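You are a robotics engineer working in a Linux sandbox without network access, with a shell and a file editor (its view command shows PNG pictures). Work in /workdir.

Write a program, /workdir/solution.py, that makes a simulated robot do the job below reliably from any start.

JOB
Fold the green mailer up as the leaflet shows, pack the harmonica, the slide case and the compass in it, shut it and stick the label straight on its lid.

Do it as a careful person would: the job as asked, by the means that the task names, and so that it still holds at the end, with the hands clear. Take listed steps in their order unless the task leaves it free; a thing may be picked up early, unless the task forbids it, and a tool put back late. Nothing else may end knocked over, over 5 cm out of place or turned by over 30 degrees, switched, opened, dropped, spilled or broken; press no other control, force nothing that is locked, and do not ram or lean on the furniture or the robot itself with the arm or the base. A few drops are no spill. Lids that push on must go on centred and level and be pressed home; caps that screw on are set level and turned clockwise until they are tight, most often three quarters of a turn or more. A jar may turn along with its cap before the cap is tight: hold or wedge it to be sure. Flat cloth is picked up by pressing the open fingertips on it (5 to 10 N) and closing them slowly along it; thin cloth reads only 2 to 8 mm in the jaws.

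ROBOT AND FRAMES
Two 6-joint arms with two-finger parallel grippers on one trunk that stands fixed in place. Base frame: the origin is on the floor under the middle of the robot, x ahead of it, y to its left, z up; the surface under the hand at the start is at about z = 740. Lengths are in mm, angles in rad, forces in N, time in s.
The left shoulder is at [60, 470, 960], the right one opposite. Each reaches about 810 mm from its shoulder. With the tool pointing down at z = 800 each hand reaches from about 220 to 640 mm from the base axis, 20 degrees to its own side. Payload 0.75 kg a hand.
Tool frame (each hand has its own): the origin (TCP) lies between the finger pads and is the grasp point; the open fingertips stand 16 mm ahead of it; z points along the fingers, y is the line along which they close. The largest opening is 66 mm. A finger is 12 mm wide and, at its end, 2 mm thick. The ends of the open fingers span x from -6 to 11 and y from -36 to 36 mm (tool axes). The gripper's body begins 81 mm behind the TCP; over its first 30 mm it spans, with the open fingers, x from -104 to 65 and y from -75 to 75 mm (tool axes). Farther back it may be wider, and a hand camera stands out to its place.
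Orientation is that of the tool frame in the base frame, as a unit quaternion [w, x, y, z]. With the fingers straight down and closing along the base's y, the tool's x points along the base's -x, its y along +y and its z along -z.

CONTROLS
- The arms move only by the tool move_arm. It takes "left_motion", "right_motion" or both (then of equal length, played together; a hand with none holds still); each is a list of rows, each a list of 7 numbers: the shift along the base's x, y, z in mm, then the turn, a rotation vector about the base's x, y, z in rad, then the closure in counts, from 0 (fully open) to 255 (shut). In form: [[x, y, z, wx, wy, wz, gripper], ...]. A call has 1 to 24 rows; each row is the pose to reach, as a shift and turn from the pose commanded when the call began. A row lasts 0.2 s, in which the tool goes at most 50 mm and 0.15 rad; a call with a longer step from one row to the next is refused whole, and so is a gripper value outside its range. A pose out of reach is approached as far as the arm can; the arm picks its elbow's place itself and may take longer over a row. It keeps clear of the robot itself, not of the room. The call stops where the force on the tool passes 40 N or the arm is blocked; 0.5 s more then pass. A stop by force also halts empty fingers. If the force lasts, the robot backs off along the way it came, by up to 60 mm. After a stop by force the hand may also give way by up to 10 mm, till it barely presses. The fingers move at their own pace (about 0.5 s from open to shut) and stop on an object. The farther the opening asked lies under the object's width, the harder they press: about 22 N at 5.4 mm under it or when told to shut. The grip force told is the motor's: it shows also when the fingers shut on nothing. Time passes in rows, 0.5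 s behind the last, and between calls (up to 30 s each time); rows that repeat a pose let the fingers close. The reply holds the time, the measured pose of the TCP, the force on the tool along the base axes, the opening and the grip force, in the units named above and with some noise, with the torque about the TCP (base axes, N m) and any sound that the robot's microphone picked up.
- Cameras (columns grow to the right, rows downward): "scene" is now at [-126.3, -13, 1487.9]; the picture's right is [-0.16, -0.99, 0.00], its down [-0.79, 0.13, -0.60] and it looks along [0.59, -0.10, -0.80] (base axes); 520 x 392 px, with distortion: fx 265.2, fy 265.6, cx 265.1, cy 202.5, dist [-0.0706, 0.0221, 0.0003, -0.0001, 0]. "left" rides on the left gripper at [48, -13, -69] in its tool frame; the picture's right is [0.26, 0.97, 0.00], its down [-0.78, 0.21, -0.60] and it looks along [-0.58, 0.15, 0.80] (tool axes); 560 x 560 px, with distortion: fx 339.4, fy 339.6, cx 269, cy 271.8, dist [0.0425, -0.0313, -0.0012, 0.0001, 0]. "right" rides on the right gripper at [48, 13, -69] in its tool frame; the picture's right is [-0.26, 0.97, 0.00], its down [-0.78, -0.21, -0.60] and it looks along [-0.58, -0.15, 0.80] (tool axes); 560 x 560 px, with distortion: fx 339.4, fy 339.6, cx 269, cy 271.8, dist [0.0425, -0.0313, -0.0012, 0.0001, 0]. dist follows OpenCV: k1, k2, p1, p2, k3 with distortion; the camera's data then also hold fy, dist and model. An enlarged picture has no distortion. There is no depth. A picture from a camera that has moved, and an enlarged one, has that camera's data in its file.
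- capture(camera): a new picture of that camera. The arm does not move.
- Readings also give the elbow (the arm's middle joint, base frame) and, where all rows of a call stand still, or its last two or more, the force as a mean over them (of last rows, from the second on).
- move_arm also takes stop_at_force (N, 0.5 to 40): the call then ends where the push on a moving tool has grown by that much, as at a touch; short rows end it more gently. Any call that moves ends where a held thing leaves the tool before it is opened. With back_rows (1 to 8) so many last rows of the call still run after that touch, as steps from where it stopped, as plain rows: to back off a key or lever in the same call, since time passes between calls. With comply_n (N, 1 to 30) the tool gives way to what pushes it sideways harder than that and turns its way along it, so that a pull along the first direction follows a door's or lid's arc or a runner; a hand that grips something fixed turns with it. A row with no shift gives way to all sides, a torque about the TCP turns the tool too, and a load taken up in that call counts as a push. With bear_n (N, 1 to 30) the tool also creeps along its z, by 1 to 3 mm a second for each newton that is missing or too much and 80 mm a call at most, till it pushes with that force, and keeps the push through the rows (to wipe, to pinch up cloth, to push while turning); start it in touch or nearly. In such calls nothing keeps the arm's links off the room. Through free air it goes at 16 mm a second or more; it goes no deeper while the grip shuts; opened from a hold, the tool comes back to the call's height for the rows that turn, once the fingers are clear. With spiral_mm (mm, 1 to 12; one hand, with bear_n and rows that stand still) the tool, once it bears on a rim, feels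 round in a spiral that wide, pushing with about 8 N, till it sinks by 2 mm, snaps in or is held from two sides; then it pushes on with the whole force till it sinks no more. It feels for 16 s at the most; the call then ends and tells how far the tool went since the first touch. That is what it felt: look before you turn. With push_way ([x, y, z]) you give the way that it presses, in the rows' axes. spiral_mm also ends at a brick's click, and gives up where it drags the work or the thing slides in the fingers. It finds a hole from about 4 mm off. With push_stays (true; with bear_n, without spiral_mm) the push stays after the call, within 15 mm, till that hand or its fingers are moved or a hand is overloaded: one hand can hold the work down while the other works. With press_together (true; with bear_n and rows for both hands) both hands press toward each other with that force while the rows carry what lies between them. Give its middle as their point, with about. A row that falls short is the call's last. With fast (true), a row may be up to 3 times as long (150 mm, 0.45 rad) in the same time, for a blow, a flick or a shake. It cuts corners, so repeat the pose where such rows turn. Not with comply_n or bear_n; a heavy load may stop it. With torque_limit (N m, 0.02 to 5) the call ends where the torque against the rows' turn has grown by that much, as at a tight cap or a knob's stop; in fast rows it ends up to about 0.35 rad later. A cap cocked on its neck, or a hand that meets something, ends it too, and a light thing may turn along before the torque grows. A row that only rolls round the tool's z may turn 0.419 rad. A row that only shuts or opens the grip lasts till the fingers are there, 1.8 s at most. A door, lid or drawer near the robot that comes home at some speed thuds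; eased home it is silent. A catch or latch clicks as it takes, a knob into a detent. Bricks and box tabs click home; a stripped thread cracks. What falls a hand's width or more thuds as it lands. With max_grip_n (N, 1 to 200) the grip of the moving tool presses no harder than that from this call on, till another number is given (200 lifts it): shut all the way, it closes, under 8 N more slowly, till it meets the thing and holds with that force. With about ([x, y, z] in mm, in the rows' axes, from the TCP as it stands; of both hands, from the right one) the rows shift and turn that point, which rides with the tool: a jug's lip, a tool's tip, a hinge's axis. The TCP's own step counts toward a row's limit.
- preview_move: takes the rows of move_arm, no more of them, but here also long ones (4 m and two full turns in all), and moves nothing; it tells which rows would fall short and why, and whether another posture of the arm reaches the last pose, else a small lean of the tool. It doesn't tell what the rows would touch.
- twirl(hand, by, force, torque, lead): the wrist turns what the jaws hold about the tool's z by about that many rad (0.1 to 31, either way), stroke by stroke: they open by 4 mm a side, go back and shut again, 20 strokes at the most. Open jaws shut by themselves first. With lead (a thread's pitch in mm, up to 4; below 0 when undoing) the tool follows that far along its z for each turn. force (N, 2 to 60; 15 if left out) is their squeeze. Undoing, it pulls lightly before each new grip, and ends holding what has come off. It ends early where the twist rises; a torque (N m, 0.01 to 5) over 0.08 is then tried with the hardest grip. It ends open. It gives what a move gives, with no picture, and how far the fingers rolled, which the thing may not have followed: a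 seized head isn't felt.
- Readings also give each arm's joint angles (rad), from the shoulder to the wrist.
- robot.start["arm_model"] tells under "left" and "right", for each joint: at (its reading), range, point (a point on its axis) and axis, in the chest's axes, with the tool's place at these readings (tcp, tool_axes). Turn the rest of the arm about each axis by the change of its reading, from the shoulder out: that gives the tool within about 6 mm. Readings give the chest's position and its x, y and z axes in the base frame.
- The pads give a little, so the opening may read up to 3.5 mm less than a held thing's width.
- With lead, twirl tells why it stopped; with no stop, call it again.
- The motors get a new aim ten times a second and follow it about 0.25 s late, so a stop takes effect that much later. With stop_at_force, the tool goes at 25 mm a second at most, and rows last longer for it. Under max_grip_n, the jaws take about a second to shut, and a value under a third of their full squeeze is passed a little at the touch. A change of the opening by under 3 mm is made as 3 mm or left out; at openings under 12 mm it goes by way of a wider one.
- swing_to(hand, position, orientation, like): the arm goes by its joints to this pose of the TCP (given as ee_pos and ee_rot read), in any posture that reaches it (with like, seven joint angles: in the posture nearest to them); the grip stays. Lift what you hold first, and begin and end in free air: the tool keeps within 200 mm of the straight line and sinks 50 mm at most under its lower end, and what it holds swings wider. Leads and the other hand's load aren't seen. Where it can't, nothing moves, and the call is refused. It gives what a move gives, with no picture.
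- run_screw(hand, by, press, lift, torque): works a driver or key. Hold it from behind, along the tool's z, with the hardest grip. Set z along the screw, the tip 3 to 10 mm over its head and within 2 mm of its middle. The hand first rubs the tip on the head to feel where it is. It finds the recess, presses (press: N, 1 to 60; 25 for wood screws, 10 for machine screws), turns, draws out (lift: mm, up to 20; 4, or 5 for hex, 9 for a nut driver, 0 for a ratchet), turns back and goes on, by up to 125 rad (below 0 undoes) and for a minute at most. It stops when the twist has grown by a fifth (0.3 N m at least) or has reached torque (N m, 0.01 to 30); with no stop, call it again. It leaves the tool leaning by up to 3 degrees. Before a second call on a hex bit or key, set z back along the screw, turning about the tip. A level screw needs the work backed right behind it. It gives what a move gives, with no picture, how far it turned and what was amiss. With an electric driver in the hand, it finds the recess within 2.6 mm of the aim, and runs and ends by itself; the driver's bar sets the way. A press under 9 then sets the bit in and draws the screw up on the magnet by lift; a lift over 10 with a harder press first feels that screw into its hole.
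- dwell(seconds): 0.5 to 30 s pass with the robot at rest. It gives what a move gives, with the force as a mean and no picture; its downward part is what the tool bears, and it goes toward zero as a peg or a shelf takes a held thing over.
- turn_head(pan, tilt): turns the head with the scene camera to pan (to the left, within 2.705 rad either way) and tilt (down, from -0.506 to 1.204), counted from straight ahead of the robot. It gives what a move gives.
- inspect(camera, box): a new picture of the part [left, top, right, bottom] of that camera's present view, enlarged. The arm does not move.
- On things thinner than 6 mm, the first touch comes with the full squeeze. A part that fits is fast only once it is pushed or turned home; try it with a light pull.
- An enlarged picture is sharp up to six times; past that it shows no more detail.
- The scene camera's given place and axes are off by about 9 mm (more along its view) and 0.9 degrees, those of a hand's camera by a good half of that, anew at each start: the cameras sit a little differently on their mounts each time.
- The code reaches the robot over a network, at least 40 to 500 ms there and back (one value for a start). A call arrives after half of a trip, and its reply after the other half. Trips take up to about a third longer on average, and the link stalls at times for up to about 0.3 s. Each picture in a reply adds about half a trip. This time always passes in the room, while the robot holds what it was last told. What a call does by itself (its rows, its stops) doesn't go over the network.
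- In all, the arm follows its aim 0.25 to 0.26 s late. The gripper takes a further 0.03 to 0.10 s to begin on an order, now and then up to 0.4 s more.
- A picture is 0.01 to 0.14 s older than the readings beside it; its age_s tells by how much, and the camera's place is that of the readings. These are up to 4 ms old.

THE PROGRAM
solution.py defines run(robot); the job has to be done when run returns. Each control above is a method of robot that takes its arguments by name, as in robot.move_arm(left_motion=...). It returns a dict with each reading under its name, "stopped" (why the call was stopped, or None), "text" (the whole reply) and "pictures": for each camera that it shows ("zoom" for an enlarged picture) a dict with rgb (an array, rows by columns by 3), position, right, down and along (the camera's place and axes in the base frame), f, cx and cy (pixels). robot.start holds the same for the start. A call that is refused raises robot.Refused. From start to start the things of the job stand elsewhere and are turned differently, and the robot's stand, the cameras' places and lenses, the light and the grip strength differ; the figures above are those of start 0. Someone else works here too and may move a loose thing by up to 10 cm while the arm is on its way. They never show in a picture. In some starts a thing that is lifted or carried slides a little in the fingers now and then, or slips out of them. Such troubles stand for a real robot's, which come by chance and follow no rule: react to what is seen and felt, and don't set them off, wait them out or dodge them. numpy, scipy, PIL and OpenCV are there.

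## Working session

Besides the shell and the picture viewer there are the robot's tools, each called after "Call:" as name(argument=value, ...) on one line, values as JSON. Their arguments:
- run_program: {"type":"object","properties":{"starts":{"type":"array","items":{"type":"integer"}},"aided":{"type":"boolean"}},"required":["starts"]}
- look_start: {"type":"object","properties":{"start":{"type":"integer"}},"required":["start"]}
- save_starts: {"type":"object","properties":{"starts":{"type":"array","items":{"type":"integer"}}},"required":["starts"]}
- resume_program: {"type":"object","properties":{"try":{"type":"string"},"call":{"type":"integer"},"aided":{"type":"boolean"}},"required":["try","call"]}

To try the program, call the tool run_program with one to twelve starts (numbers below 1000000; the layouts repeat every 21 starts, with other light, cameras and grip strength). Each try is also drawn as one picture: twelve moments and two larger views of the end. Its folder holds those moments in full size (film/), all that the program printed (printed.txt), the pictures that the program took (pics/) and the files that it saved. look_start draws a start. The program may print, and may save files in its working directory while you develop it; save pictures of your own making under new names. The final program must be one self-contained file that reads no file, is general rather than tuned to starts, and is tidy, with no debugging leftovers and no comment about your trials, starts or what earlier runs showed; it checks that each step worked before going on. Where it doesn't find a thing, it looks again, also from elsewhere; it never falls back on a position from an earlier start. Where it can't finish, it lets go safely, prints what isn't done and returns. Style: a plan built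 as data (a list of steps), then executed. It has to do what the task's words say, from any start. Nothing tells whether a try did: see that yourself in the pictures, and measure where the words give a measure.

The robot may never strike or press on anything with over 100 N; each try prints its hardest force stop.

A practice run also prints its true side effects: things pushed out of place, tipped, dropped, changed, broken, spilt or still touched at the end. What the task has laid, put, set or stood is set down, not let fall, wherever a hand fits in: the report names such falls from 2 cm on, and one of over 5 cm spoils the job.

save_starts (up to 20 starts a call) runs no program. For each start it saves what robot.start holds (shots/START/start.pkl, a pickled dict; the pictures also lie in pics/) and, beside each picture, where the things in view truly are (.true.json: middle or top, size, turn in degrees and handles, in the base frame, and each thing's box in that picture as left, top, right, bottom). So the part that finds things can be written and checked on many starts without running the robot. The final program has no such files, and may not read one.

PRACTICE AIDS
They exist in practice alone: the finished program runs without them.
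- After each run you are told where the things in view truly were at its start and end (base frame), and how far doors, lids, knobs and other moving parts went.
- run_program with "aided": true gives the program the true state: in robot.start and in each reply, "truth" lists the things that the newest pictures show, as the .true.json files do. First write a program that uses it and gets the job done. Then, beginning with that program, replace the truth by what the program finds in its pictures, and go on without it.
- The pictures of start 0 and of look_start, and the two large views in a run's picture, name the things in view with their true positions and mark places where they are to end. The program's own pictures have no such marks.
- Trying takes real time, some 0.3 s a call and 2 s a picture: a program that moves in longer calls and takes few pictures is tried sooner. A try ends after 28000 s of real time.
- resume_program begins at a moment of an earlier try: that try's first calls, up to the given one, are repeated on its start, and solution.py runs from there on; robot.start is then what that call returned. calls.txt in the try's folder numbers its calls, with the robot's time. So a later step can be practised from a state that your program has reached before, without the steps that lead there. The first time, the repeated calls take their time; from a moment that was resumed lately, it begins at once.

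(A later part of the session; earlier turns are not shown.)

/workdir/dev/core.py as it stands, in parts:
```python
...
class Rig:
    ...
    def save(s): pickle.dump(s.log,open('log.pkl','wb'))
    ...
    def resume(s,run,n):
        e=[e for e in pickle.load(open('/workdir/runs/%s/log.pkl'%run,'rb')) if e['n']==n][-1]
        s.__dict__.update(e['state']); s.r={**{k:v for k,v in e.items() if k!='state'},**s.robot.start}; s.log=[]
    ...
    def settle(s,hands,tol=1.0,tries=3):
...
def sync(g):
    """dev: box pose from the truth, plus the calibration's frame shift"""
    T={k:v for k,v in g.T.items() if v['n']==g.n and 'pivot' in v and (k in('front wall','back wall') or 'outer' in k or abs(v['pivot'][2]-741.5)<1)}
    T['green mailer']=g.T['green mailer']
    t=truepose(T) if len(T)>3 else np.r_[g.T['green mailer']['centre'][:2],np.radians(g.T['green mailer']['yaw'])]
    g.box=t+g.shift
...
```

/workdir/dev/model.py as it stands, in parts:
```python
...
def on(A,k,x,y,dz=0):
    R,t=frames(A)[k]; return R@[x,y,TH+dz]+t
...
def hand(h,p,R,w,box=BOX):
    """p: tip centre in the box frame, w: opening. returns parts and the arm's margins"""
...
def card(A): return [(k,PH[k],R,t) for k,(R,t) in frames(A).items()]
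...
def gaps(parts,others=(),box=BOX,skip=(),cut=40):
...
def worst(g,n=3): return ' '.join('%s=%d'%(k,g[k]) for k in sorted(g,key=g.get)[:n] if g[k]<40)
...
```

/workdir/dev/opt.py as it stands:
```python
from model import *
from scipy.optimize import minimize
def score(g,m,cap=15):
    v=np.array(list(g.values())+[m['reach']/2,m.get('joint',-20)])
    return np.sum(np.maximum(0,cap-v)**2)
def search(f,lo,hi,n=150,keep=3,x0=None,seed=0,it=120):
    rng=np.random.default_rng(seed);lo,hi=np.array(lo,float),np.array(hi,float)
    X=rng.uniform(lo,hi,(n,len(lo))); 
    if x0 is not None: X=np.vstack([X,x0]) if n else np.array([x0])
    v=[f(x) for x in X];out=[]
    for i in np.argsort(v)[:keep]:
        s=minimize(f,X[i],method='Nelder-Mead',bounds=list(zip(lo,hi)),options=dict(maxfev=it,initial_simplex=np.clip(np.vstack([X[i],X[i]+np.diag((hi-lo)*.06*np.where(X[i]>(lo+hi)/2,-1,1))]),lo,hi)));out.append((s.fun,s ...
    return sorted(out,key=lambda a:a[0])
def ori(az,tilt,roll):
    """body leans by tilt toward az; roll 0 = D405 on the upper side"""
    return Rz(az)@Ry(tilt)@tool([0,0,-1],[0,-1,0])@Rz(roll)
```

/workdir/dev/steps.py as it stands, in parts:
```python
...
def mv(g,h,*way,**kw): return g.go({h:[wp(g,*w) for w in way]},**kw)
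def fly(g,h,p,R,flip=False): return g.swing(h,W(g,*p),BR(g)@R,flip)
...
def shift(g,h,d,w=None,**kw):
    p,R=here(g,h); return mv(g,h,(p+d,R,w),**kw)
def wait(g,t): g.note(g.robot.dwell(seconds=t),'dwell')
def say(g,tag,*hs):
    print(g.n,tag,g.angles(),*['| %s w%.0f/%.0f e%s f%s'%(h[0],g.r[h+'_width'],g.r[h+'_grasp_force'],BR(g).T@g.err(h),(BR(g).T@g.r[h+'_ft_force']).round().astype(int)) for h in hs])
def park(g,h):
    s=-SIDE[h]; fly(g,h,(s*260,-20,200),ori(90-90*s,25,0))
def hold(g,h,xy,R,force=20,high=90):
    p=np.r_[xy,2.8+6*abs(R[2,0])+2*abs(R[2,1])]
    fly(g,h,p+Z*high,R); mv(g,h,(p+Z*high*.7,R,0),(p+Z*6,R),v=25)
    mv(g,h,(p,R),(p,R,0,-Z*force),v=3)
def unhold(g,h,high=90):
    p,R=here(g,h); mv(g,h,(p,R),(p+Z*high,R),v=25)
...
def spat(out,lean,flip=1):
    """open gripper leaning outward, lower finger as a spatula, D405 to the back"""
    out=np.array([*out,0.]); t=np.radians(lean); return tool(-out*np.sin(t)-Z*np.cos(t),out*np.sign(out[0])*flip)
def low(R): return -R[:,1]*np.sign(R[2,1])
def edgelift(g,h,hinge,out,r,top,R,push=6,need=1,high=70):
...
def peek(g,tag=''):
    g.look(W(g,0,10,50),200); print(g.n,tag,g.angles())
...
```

```bash
cd /workdir; cd dev; cat > t1.py <<'E'
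from opt import *
np.set_printoptions(precision=0,suppress=True)
box=(365,0,-np.pi/2)
A0={'B':84,'F':83}
def evh(x):
    parts,m=hand('left',[*x[3:],5],ori(*x[:3]),0,box); g={}
    for A in ({'B':90,'F':90,'lfe':88,'lbe':88,'rfe':135,'rbe':135},):
        for k,v in gaps(parts,card(A),box,skip=('f+/base','f-/base')).items(): g[k]=min(v,g.get(k,99))
    return g,m
for s,x in search(lambda x:score(*evh(x),cap=18),(150,5,-180,-50,-25),(240,45,180,-15,15),n=250,keep=6,it=90):
    g,m=evh(x); print(x,int(s),m.get('q'),int(m['reach']),worst(g,4))
for ear,sy in (('rbe',1),('rfe',-1)):
  def ev(x):
    g={};mm=None
    for a in (-10,45,90,135):
        A={**A0,ear:a,('rfe' if sy>0 else 'rbe'):82}; p=on(A,ear,95+36,sy*(56.5+28),-4)
        parts,m=hand('right',p,ori(x[0]+sy*x[3]*(135-a)/145,x[1],x[2]),0,box)
        for k,v in gaps(parts,card(A),box,skip=('f+/'+ear,'f-/'+ear)).items(): g[k]=min(v,g.get(k,99))
        if mm is None or m.get('joint',-20)<mm.get('joint',-20): mm=m
    return g,mm
  for s,x in search(lambda x:score(*ev(x),cap=22),(-25,30,-180,15),(25,70,180,45),n=60,keep=3,it=50):
    g,m=ev(x); print(ear,x,int(s),m.get('q'),int(m['reach']),worst(g,4))
E
time python t1.py
```

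```text
[240.  20. 148. -24.   9.] 56 [  59.   43.   86.  -17.   34. -107.] 115 l:cam/L=11 l:f-/F=14 l:f+/F=14 l:rail/F=17
[240.  21. 148. -38.  10.] 72 [  58.   41.   92.  -20.   30. -104.] 132 l:f-/F=13 l:f+/F=13 l:cam/L=13 l:cam/lw=13
[191.   5.  74. -21. -10.] 96 [ 56.  48.  73.   2.  54. -98.] 76 l:f-/F=8 l:cam/L=14 l:rail/L=17 l:f+/F=18
[229.   8. 111. -41.  -2.] 99 [ 56.  44.  81.  -3.  47. -94.] 99 l:f-/F=9 l:cam/L=14 l:cam/lw=14 l:rail/L=17
[190.   7.  72. -37. -10.] 105 [ 55.  45.  80.   4.  49. -99.] 94 l:f-/F=8 l:cam/L=16 l:cam/lw=16 l:rail/L=16
[180.   7.  62. -34. -11.] 111 [  55.   45.   79.    6.   50. -101.] 92 l:f-/F=8 l:cam/L=14 l:cam/lw=14 l:rail/L=15
rbe [-16.  59.   4.  26.] 205 [  38.   39.  116.  128.   40. -153.] 225 r:f+/rfe=10 r:rail/rw=16 r:cam/ri=18 r:f-/rw=18
rbe [-17.  59.   4.  41.] 245 [  21.   52.   84.   66.   70. -128.] 107 r:f+/rfe=9 r:f-/rw=17 r:f+/ro=18 r:f-/ro=18
rbe [-16.  52. -95.  40.] 268 [ 23.  49.  86.  61.  65. 136.] 114 r:f+/rfe=9 r:f-/rfe=14 r:rail/rw=18 r:cam/rw=18
rfe [   3.   42. -180.   15.] 80 [ 42.  33. 114.  84.  32.  54.] 217 r:f-/F=16 r:rail/rw=17 r:f+/ro=18 r:f-/ro=18
rfe [ 3. 43.  8. 17.] 111 [  45.   24.  135.  129.   27. -148.] 310 r:f+/F=14 r:f+/ro=17 r:rail/rw=17 r:f-/ro=18
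rfe [  5.  50. 124.  17.] 225 [ 39.  35. 115.  93.  39. -15.] 219 r:f-/F=10 r:f+/rbe=14 r:f+/F=18 r:f-/rbe=18
real	0m8.375s
user	0m8.460s
sys	0m0.048s
```

```bash
cd /workdir; cat >> dev/steps.py <<'E'
M=np.diag([-1.,1,1]); MT=np.diag([1.,-1,1])
def side(s,p,R,w=None,F=(0,0,0)):
    return (np.array(p,float),R,w,np.array(F,float)) if s>0 else (M@p,M@R@MT,w,M@F)
def hands(s): return ('right','left') if s>0 else ('left','right')
def holdin(g,s,force=14):
    p,R,*_=side(s,(-24,9,0),ori(240,20,148)); hold(g,hands(s)[1],p[:2],R,force,110)
def ear(g,s,sy,top=137):
    h=hands(s)[0]; k='rbe' if sy>0 else 'rfe'
    def P(a,e=36,dn=-4,d=(0,0,0)):
        az=(-14 if sy>0 else 3)+sy*(30 if sy>0 else 17)*(135-a)/145
        return side(s,on({'B':82,'F':83,k:a},k,95+e,sy*(56.5+28),dn)+d,ori(az,55 if sy>0 else 45,0),0)
    fly(g,h,*P(-10,45,-14,(45,0,80))[:2]); mv(g,h,P(-10,45,-14,(35,0,45)),P(-10,42,-14),v=25)
    mv(g,h,*[P(a) for a in np.linspace(0,top,10)],v=9); peek(g,'ear top'); say(g,'',h); wait(g,16)
    mv(g,h,*[P(a) for a in np.linspace(top,80,4)],P(70,36,-14),P(70,36,-14,(45,0,60)),v=14); peek(g,'ear done')
def ears(g,s):
    park(g,hands(s)[0]); holdin(g,s); sync(g); ear(g,s,1); ear(g,s,-1); unhold(g,hands(s)[1],110)
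E
cat > solution.py <<'E'
import sys; sys.path.insert(0,'/workdir/dev')
from steps import *
def run(robot):
    g=Rig(robot); g.resume('032_start11',154)
    try:
        sync(g); shift(g,'right',Z*60); ears(g,1); ears(g,-1)
    finally: g.save()
E
python dev/dry.py
```

```text
dry done
```

Call:
resume_program(try="032_start11", call=154, aided=true)

```text
start 11: the program ran to its end; ended at 670 s after 39 calls; force stops 0; side effects: none; picture: runs/033_start11/film.png
truly, at the start (base frame, mm): green mailer middle [356.0, -4.0, 741.0], turned -90.0 degrees; harmonica middle [379.0, -297.0, 757.0], turned 5.0 degrees; green mailer inside top [360.0, -4.0, 743.0], turned -90.0 degrees; slide case middle [365.0, -468.0, 756.0], turned 6.0 degrees; compass middle [402.0, -382.0, 756.0], turned -18.0 degrees; label middle [367.0, 372.0, 815.0], turned -97.0 degrees; green mailer front wall middle [271.0, -4.0, 741.0], turned to 0.0 degrees (shut 90.0, open 0.0); green mailer left front ear middle [272.0, 116.0, 741.0], turned to -0.0 degrees (shut 90.0, open 0.0); green mailer left outer wall middle [357.0, 123.0, 741.0], turned to -0.0 degrees (shut 90.0, open 0.0); green mailer right front ear middle [271.0, -123.0, 741.0], turned to -0.0 degrees (shut 90.0, open 0.0); green mailer back wall middle [442.0, -5.0, 741.0], turned to -0.0 degrees (shut 90.0, open 0.0); green mailer right outer wall middle [355.0, -132.0, 741.0], turned to -0.0 degrees (shut 90.0, open 0.0); green mailer left wall top middle [357.0, 156.0, 741.0], turned to 0.0 degrees (shut 90.0, open 0.0); green mailer left back ear middle [441.0, 115.0, 741.0], turned to 0.0 degrees (shut 90.0, open 0.0); green mailer right wall top middle [355.0, -164.0, 741.0], turned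 to 0.0 degrees (shut 90.0, open 0.0); green mailer left inner wall middle [357.0, 187.0, 741.0], turned to 0.0 degrees (shut 90.0, open 0.0)
truly, at the end (base frame, mm): green mailer middle [368.0, 9.0, 741.0], turned -89.0 degrees; harmonica middle [378.0, -297.0, 757.0], turned 5.0 degrees; green mailer inside top [372.0, 9.0, 743.0], turned -89.0 degrees; slide case middle [365.0, -468.0, 756.0], turned 6.0 degrees; compass middle [402.0, -382.0, 756.0], turned -18.0 degrees; label middle [367.0, 372.0, 815.0], turned -97.0 degrees; green mailer lid middle [459.0, 10.0, 849.0], turned to -0.3 degrees (shut 90.0, open 0.0); green mailer left front ear middle [327.0, 108.0, 774.0], turned to 78.9 degrees (shut 90.0, open 0.0); green mailer left inner wall middle [366.0, 200.0, 742.0], turned to -0.1 degrees (shut 90.0, open 0.0); green mailer left wall top middle [366.0, 168.0, 742.0], turned to 0.1 degrees (shut 90.0, open 0.0); green mailer left outer wall middle [366.0, 136.0, 742.0], turned to 0.0 degrees (shut 90.0, open 0.0); green mailer back wall middle [433.0, 9.0, 769.0], turned to 72.2 degrees (shut 90.0, open 0.0); green mailer front wall middle [305.0, 8.0, 769.0], turned to 76.2 degrees (shut 90.0, open 0.0); green mailer right lid wing middle [461.0, -98.0, 850.0], turned to -1.3 degrees (shut 90.0, open 0.0); green mailer right back ear middle [411.0, -90.0, 775.0], turned to 80.4 degrees (shut 90.0, open 0.0); green mailer right front ear middle [330.0, -91.0, 774.0], turned to 79.1 degrees (shut 90.0, open 0.0)
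truly, parts that move: green mailer front wall turns from 90 (shut) to 0 (open) degrees: 0 at the start, 0 to 84.2 on the way, 76.2 at the end; green mailer left front ear turns from 90 (shut) to 0 (open) degrees: -0 at the start, -7.2 to 132.7 on the way, 78.9 at the end; green mailer left outer wall turns from 90 (shut) to 0 (open) degrees: -0 at the start, -0 to 0.1 on the way, 0 at the end; green mailer right front ear turns from 90 (shut) to 0 (open) degrees: -0 at the start, -7.2 to 133.1 on the way, 79.1 at the end; green mailer back wall turns from 90 (shut) to 0 (open) degrees: -0 at the start, -0 to 140.2 on the way, 72.2 at the end; green mailer right outer wall turns from 90 (shut) to 0 (open) degrees: -0 at the start, -0 to 0.5 on the way, 0.3 at the end; green mailer left wall top turns from 90 (shut) to 0 (open) degrees: 0 at the start, 0 to 0.1 on the way, 0.1 at the end; green mailer left back ear turns from 90 (shut) to 0 (open) degrees: 0 at the start, -1.3 to 132.4 on the way, 78.7 at the end
163 ear top box 369,8,741,-89/0 F=84 lfe=-7 rfe=-7 B=71 lbe=-1 rbe=132 rw=-1
163  box 369,8,741,-89/0 F=84 lfe=-7 rfe=-7 B=71 lbe=-1 rbe=132 rw=-1 | r w0/0 e[ 0.5 -0.4 -1.4] f[ 5 -4  3]
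166 ear done box 369,8,741,-89/0 F=84 lfe=-7 rfe=-7? B=71 lbe=-1 rbe=80 rw=-1
170 ear top box 369,8,741,-89/0 F=77 lfe=-7 rfe=131 B=71 lbe=-1 rbe=80 rw=-1?
170  box 369,8,741,-89/0 F=77 lfe=-7 rfe=131 B=71 lbe=-1 rbe=80 rw=-1? | r w0/0 e[ 1.2  1.4 -1. ] f[ 4 -4  2]
173 ear done box 369,8,741,-89/0 F=77 lfe=-7 rfe=79 B=71 lbe=-1 rbe=80 rw=-1?
182 ear top box 368,9,741,-89/0 F=77 lfe=-7 rfe=79 B=72 lbe=130 rbe=80 rw=-1?
182  box 368,9,741,-89/0 F=77 lfe=-7 rfe=79 B=72 lbe=130 rbe=80 rw=-1? | l w0/18 e[-1.4  0.5  0.3] f[-3 -4  4]
185 ear done box 368,9,741,-89/0 F=77 lfe=-7? rfe=79 B=72 lbe=78 rbe=80 rw=-1?
189 ear top box 368,9,741,-89/0 F=76 lfe=131 rfe=79 B=72 lbe=78 rbe=80 rw=-1?
189  box 368,9,741,-89/0 F=76 lfe=131 rfe=79 B=72 lbe=78 rbe=80 rw=-1? | l w0/19 e[-1.1  2.1  1.2] f[-4 -1  3]
192 ear done box 368,8,741,-89/0 F=76 lfe=79 rfe=79 B=72 lbe=78 rbe=80 rw=-1?
```

```bash
cd /workdir; cat >> dev/steps.py <<'E'
def raise_side(g,s):
    h=hands(s)[0]
    R=side(s,Z,spat((1,0),10,-1))[1]
    E=edgelift(g,h,(s*160,0),(s,0),60.5,80,R,push=5); peek(g); wait(g,8)
    mv(g,h,E(80),E(78,12),E(70,30,dz=30),v=12); peek(g,'inner')
    def P(x,z,lam,w=66,F=(0,0,0),y=-8):
        R=spat((1,0),lam,-1); return side(s,np.array([x,y,z])-low(R)*w/2,R,w,F)
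    def arc(th,lam,r=62,F=2):
        t=np.radians(th); return P(98.2+r*np.cos(t)+2*np.sin(t),1.4+r*np.sin(t)-2*np.cos(t),lam,F=(-F*np.sin(t),0,F*np.cos(t)))
    mv(g,h,P(235,60,40),P(215,12,50),v=20); g.settle([h]); mv(g,h,P(172,8,50),arc(10,50,68),v=8); peek(g,'under')
    mv(g,h,arc(25,50,62),arc(40,48,56),arc(55,44,52),arc(70,38,48),arc(82,35,45),arc(92,35,45,3),v=7); peek(g,'up'); say(g,'',h); wait(g,10)
    mv(g,h,arc(70,38,45),arc(45,48,45,0),P(175,20,52),P(215,34,60),v=12); peek(g,'out')
def roll(g,s):
    h=hands(s)[0]
    def P(x,z,lam,w=66,F=(0,0,0),y=-12,grip=None):
        R=spat((1,0),lam,-1); u=R@[0,1,0]*np.sign(R[0,1]); return side(s,np.array([x,y,z])-u*w/2,R,w if grip is None else grip,F)
    I=(-3,0,0)
    mv(g,h,P(200,32,60),P(140,32,60),P(100,32,60,66,I),v=10); peek(g,'60'); say(g,'',h)
    mv(g,h,P(100,32,48,63,I),P(100,32,35,58,I),v=5,w=.06); peek(g,'35')
    mv(g,h,P(100,32,25,52,I),P(100,32,15,45,I),P(100,32,7,39,I),P(100,31,0,33,I),v=4,w=.05); peek(g,'0'); say(g,'',h)
    mv(g,h,P(100,30,0,22,I),v=2); peek(g,'w22'); say(g,'',h)
    mv(g,h,P(100,30,0,10,I,grip=0),v=2,hold=3,max_grip_n=22); peek(g,'shut'); say(g,'',h)
E
cat > solution.py <<'E'
import sys; sys.path.insert(0,'/workdir/dev')
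from steps import *
def run(robot):
    g=Rig(robot); g.resume('033_start11',193)
    try:
        sync(g); park(g,'right'); holdin(g,1); sync(g); raise_side(g,1); roll(g,1)
    finally: g.save()
E
tail -2 runs/033_start11/calls.txt; python dev/dry.py
```

```text
192 666.7 s inspect
193 669.8 s move_arm
dry done
```

Call:
resume_program(try="033_start11", call=193, aided=true)

```text
start 11: the program ran to its end; ended at 752 s after 37 calls; force stops 0; side effects: ml box is still touched; ml box right side is still touched; ml box right inner is still touched; picture: runs/034_start11/film.png
truly, at the start (base frame, mm): green mailer middle [356.0, -4.0, 741.0], turned -90.0 degrees; harmonica middle [379.0, -297.0, 757.0], turned 5.0 degrees; green mailer inside top [360.0, -4.0, 743.0], turned -90.0 degrees; slide case middle [365.0, -468.0, 756.0], turned 6.0 degrees; compass middle [402.0, -382.0, 756.0], turned -18.0 degrees; label middle [367.0, 372.0, 815.0], turned -97.0 degrees; green mailer front wall middle [271.0, -4.0, 741.0], turned to 0.0 degrees (shut 90.0, open 0.0); green mailer left front ear middle [272.0, 116.0, 741.0], turned to -0.0 degrees (shut 90.0, open 0.0); green mailer left outer wall middle [357.0, 123.0, 741.0], turned to -0.0 degrees (shut 90.0, open 0.0); green mailer right front ear middle [271.0, -123.0, 741.0], turned to -0.0 degrees (shut 90.0, open 0.0); green mailer back wall middle [442.0, -5.0, 741.0], turned to -0.0 degrees (shut 90.0, open 0.0); green mailer right outer wall middle [355.0, -132.0, 741.0], turned to -0.0 degrees (shut 90.0, open 0.0); green mailer left wall top middle [357.0, 156.0, 741.0], turned to 0.0 degrees (shut 90.0, open 0.0); green mailer left back ear middle [441.0, 115.0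, 741.0], turned to 0.0 degrees (shut 90.0, open 0.0); green mailer right wall top middle [355.0, -164.0, 741.0], turned to 0.0 degrees (shut 90.0, open 0.0); green mailer left inner wall middle [357.0, 187.0, 741.0], turned to 0.0 degrees (shut 90.0, open 0.0)
truly, at the end (base frame, mm): green mailer middle [369.0, 8.0, 741.0], turned -89.0 degrees; harmonica middle [378.0, -297.0, 757.0], turned 5.0 degrees; green mailer inside top [373.0, 8.0, 743.0], turned -89.0 degrees; slide case middle [365.0, -468.0, 756.0], turned 6.0 degrees; compass middle [402.0, -382.0, 756.0], turned -18.0 degrees; label middle [367.0, 372.0, 815.0], turned -97.0 degrees; green mailer right wall top middle [371.0, -90.0, 803.0], turned to 23.5 degrees (shut 90.0, open 0.0); green mailer right inner wall middle [371.0, -67.0, 787.0], turned to 107.6 degrees (shut 90.0, open 0.0); green mailer right outer wall middle [371.0, -91.0, 771.0], turned to 89.2 degrees (shut 90.0, open 0.0); green mailer right front ear middle [328.0, -88.0, 776.0], turned to 89.2 degrees (shut 90.0, open 0.0); green mailer right back ear middle [414.0, -86.0, 776.0], turned to 89.2 degrees (shut 90.0, open 0.0); green mailer front wall middle [303.0, 7.0, 768.0], turned to 69.4 degrees (shut 90.0, open 0.0); green mailer back wall middle [436.0, 9.0, 769.0], turned to 68.7 degrees (shut 90.0, open 0.0); green mailer left front ear middle [324.0, 107.0, 776.0], turned to 78.8 degrees (shut 90.0, open 0.0); green mailer left back ear middle [411.0, 109.0, 776.0], turned to 77.1 degrees (shut 90.0, open 0.0); green mailer left outer wall middle [367.0, 136.0, 742.0], turned to 0.0 degrees (shut 90.0, open 0.0)
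truly, parts that move: green mailer front wall turns from 90 (shut) to 0 (open) degrees: 0 at the start, 0 to 84 on the way, 69.4 at the end; green mailer left front ear turns from 90 (shut) to 0 (open) degrees: -0 at the start, -7.1 to 132.7 on the way, 78.8 at the end; green mailer left outer wall turns from 90 (shut) to 0 (open) degrees: -0 at the start, -0 to -0 on the way, 0 at the end; green mailer right front ear turns from 90 (shut) to 0 (open) degrees: -0 at the start, -7.1 to 135 on the way, 89.2 at the end; green mailer back wall turns from 90 (shut) to 0 (open) degrees: -0 at the start, -0 to 81.5 on the way, 68.7 at the end; green mailer right outer wall turns from 90 (shut) to 0 (open) degrees: -0 at the start, -0 to 97.1 on the way, 89.2 at the end; green mailer left wall top turns from 90 (shut) to 0 (open) degrees: 0 at the start, 0 to 0.1 on the way, 0.1 at the end; green mailer left back ear turns from 90 (shut) to 0 (open) degrees: 0 at the start, -1.3 to 129.9 on the way, 77.1 at the end
203 edge box 370,6,741,-89/0 F=75 lfe=78 rfe=80 B=72 lbe=77 rbe=80 rw=-1? | r w66/1 e[-2.  -0.4 -0.3] f[12 -6  6]
205 lift box 369,7,741,-89/0 F=75 lfe=78 rfe=80 B=72 ro=13 lbe=77 rt=45 ri=12 rbe=80 rw=-1? | r w66/1 e[ 1.7 -1.7 -5.1] f[ 7 -5  1]
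206  box 369,7,741,-89/0 F=75 lfe=78 rfe=80 B=72 ro=13 lbe=77 rt=45 ri=12 rbe=80 rw=-1?
209 inner box 369,7,741,-89/0 F=75 lfe=78 rfe=80 B=72 ro=13? lbe=77 rt=47? rbe=80 rw=-1
215 under box 369,7,741,-89/0 F=75 lfe=78 rfe=80 B=72 ro=5 lbe=77 rt=26 ri=1 rbe=80 rw=-1?
217 up box 369,8,741,-89/0 F=75 lfe=78 rfe=113 B=72 ro=95 lbe=77 rt=24 ri=1 rbe=108 rw=-1?
217  box 369,8,741,-89/0 F=75 lfe=78 rfe=113 B=72 ro=95 lbe=77 rt=24 ri=1 rbe=108 rw=-1? | r w65/0 e[-4.9  3.4 12.8] f[10 -6 13]
220 out box 369,8,741,-89/0 F=70 lfe=78 rfe=80 B=68 ro=43 lbe=77 rt=20 rbe=80 rw=-1?
222 60 box 369,8,741,-89/0 F=70 lfe=78 rfe=101 B=68 ro=93 lbe=77 rt=35 ri=5 rbe=102 rw=-1?
222  box 369,8,741,-89/0 F=70 lfe=78 rfe=101 B=68 ro=93 lbe=77 rt=35 ri=5 rbe=102 rw=-1? | r w66/0 e[-0.6 -0.2  0.8] f[ 5 -3  3]
224 35 box 369,8,741,-89/0 F=71 lfe=78 rfe=115 B=69 ro=97 lbe=77 rt=54 ri=17 rbe=115 rw=-1?
226 0 box 369,8,741,-89/0 F=69 lfe=78 rfe=105 B=69 ro=95 lbe=77 rt=28 ri=91 rbe=104 rw=-1?
226  box 369,8,741,-89/0 F=69 lfe=78 rfe=105 B=69 ro=95 lbe=77 rt=28 ri=91 rbe=104 rw=-1? | r w35/6 e[-7.4  1.3 14.4] f[11 -7 16]
228 w22 box 369,8,741,-89/0 F=69 lfe=78 rfe=96 B=68 ro=92 lbe=77 rt=24 ri=103 rbe=96 rw=-1?
228  box 369,8,741,-89/0 F=69 lfe=78 rfe=96 B=68 ro=92 lbe=77 rt=24 ri=103 rbe=96 rw=-1? | r w30/19 e[-8.4  1.2 15.4] f[-2  2  8]
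230 shut box 369,8,741,-89/0 F=69 lfe=78 rfe=89 B=68 ro=89 lbe=77 rt=23 ri=107 rbe=89 rw=-1?
230  box 369,8,741,-89/0 F=69 lfe=78 rfe=89 B=68 ro=89 lbe=77 rt=23 ri=107 rbe=89 rw=-1? | r w28/19 e[-10.8   1.4  15.6] f[-9  6  5]
```

```bash
cd /workdir; ls dev; wc -l dev/*.py; ls runs/034_start11/pics
```

```text
__pycache__
blank.py
body.py
cal1.py
cal2.py
core.py
dry.py
geo.py
kin.py
model.py
opt.py
plot.py
rect.py
rig.py
sheet.py
steps.py
sv1.py
sv2.py
t1.py
t2.py
t3.py
t4.py
top.py
   68 dev/blank.py
   14 dev/body.py
   21 dev/cal1.py
   24 dev/cal2.py
  233 dev/core.py
   47 dev/dry.py
   56 dev/geo.py
   24 dev/kin.py
   94 dev/model.py
   16 dev/opt.py
   13 dev/plot.py
   20 dev/rect.py
   50 dev/rig.py
   12 dev/sheet.py
  125 dev/steps.py
   20 dev/sv1.py
   15 dev/sv2.py
   22 dev/t1.py
   13 dev/t2.py
   21 dev/t3.py
   18 dev/t4.py
   13 dev/top.py
  939 total
261_zoom.json
261_zoom.png
265_zoom.json
265_zoom.png
271_zoom.json
271_zoom.png
273_zoom.json
273_zoom.png
276_zoom.json
276_zoom.png
278_zoom.json
278_zoom.png
280_zoom.json
280_zoom.png
283_zoom.json
283_zoom.png
285_zoom.json
285_zoom.png
287_zoom.json
287_zoom.png
```

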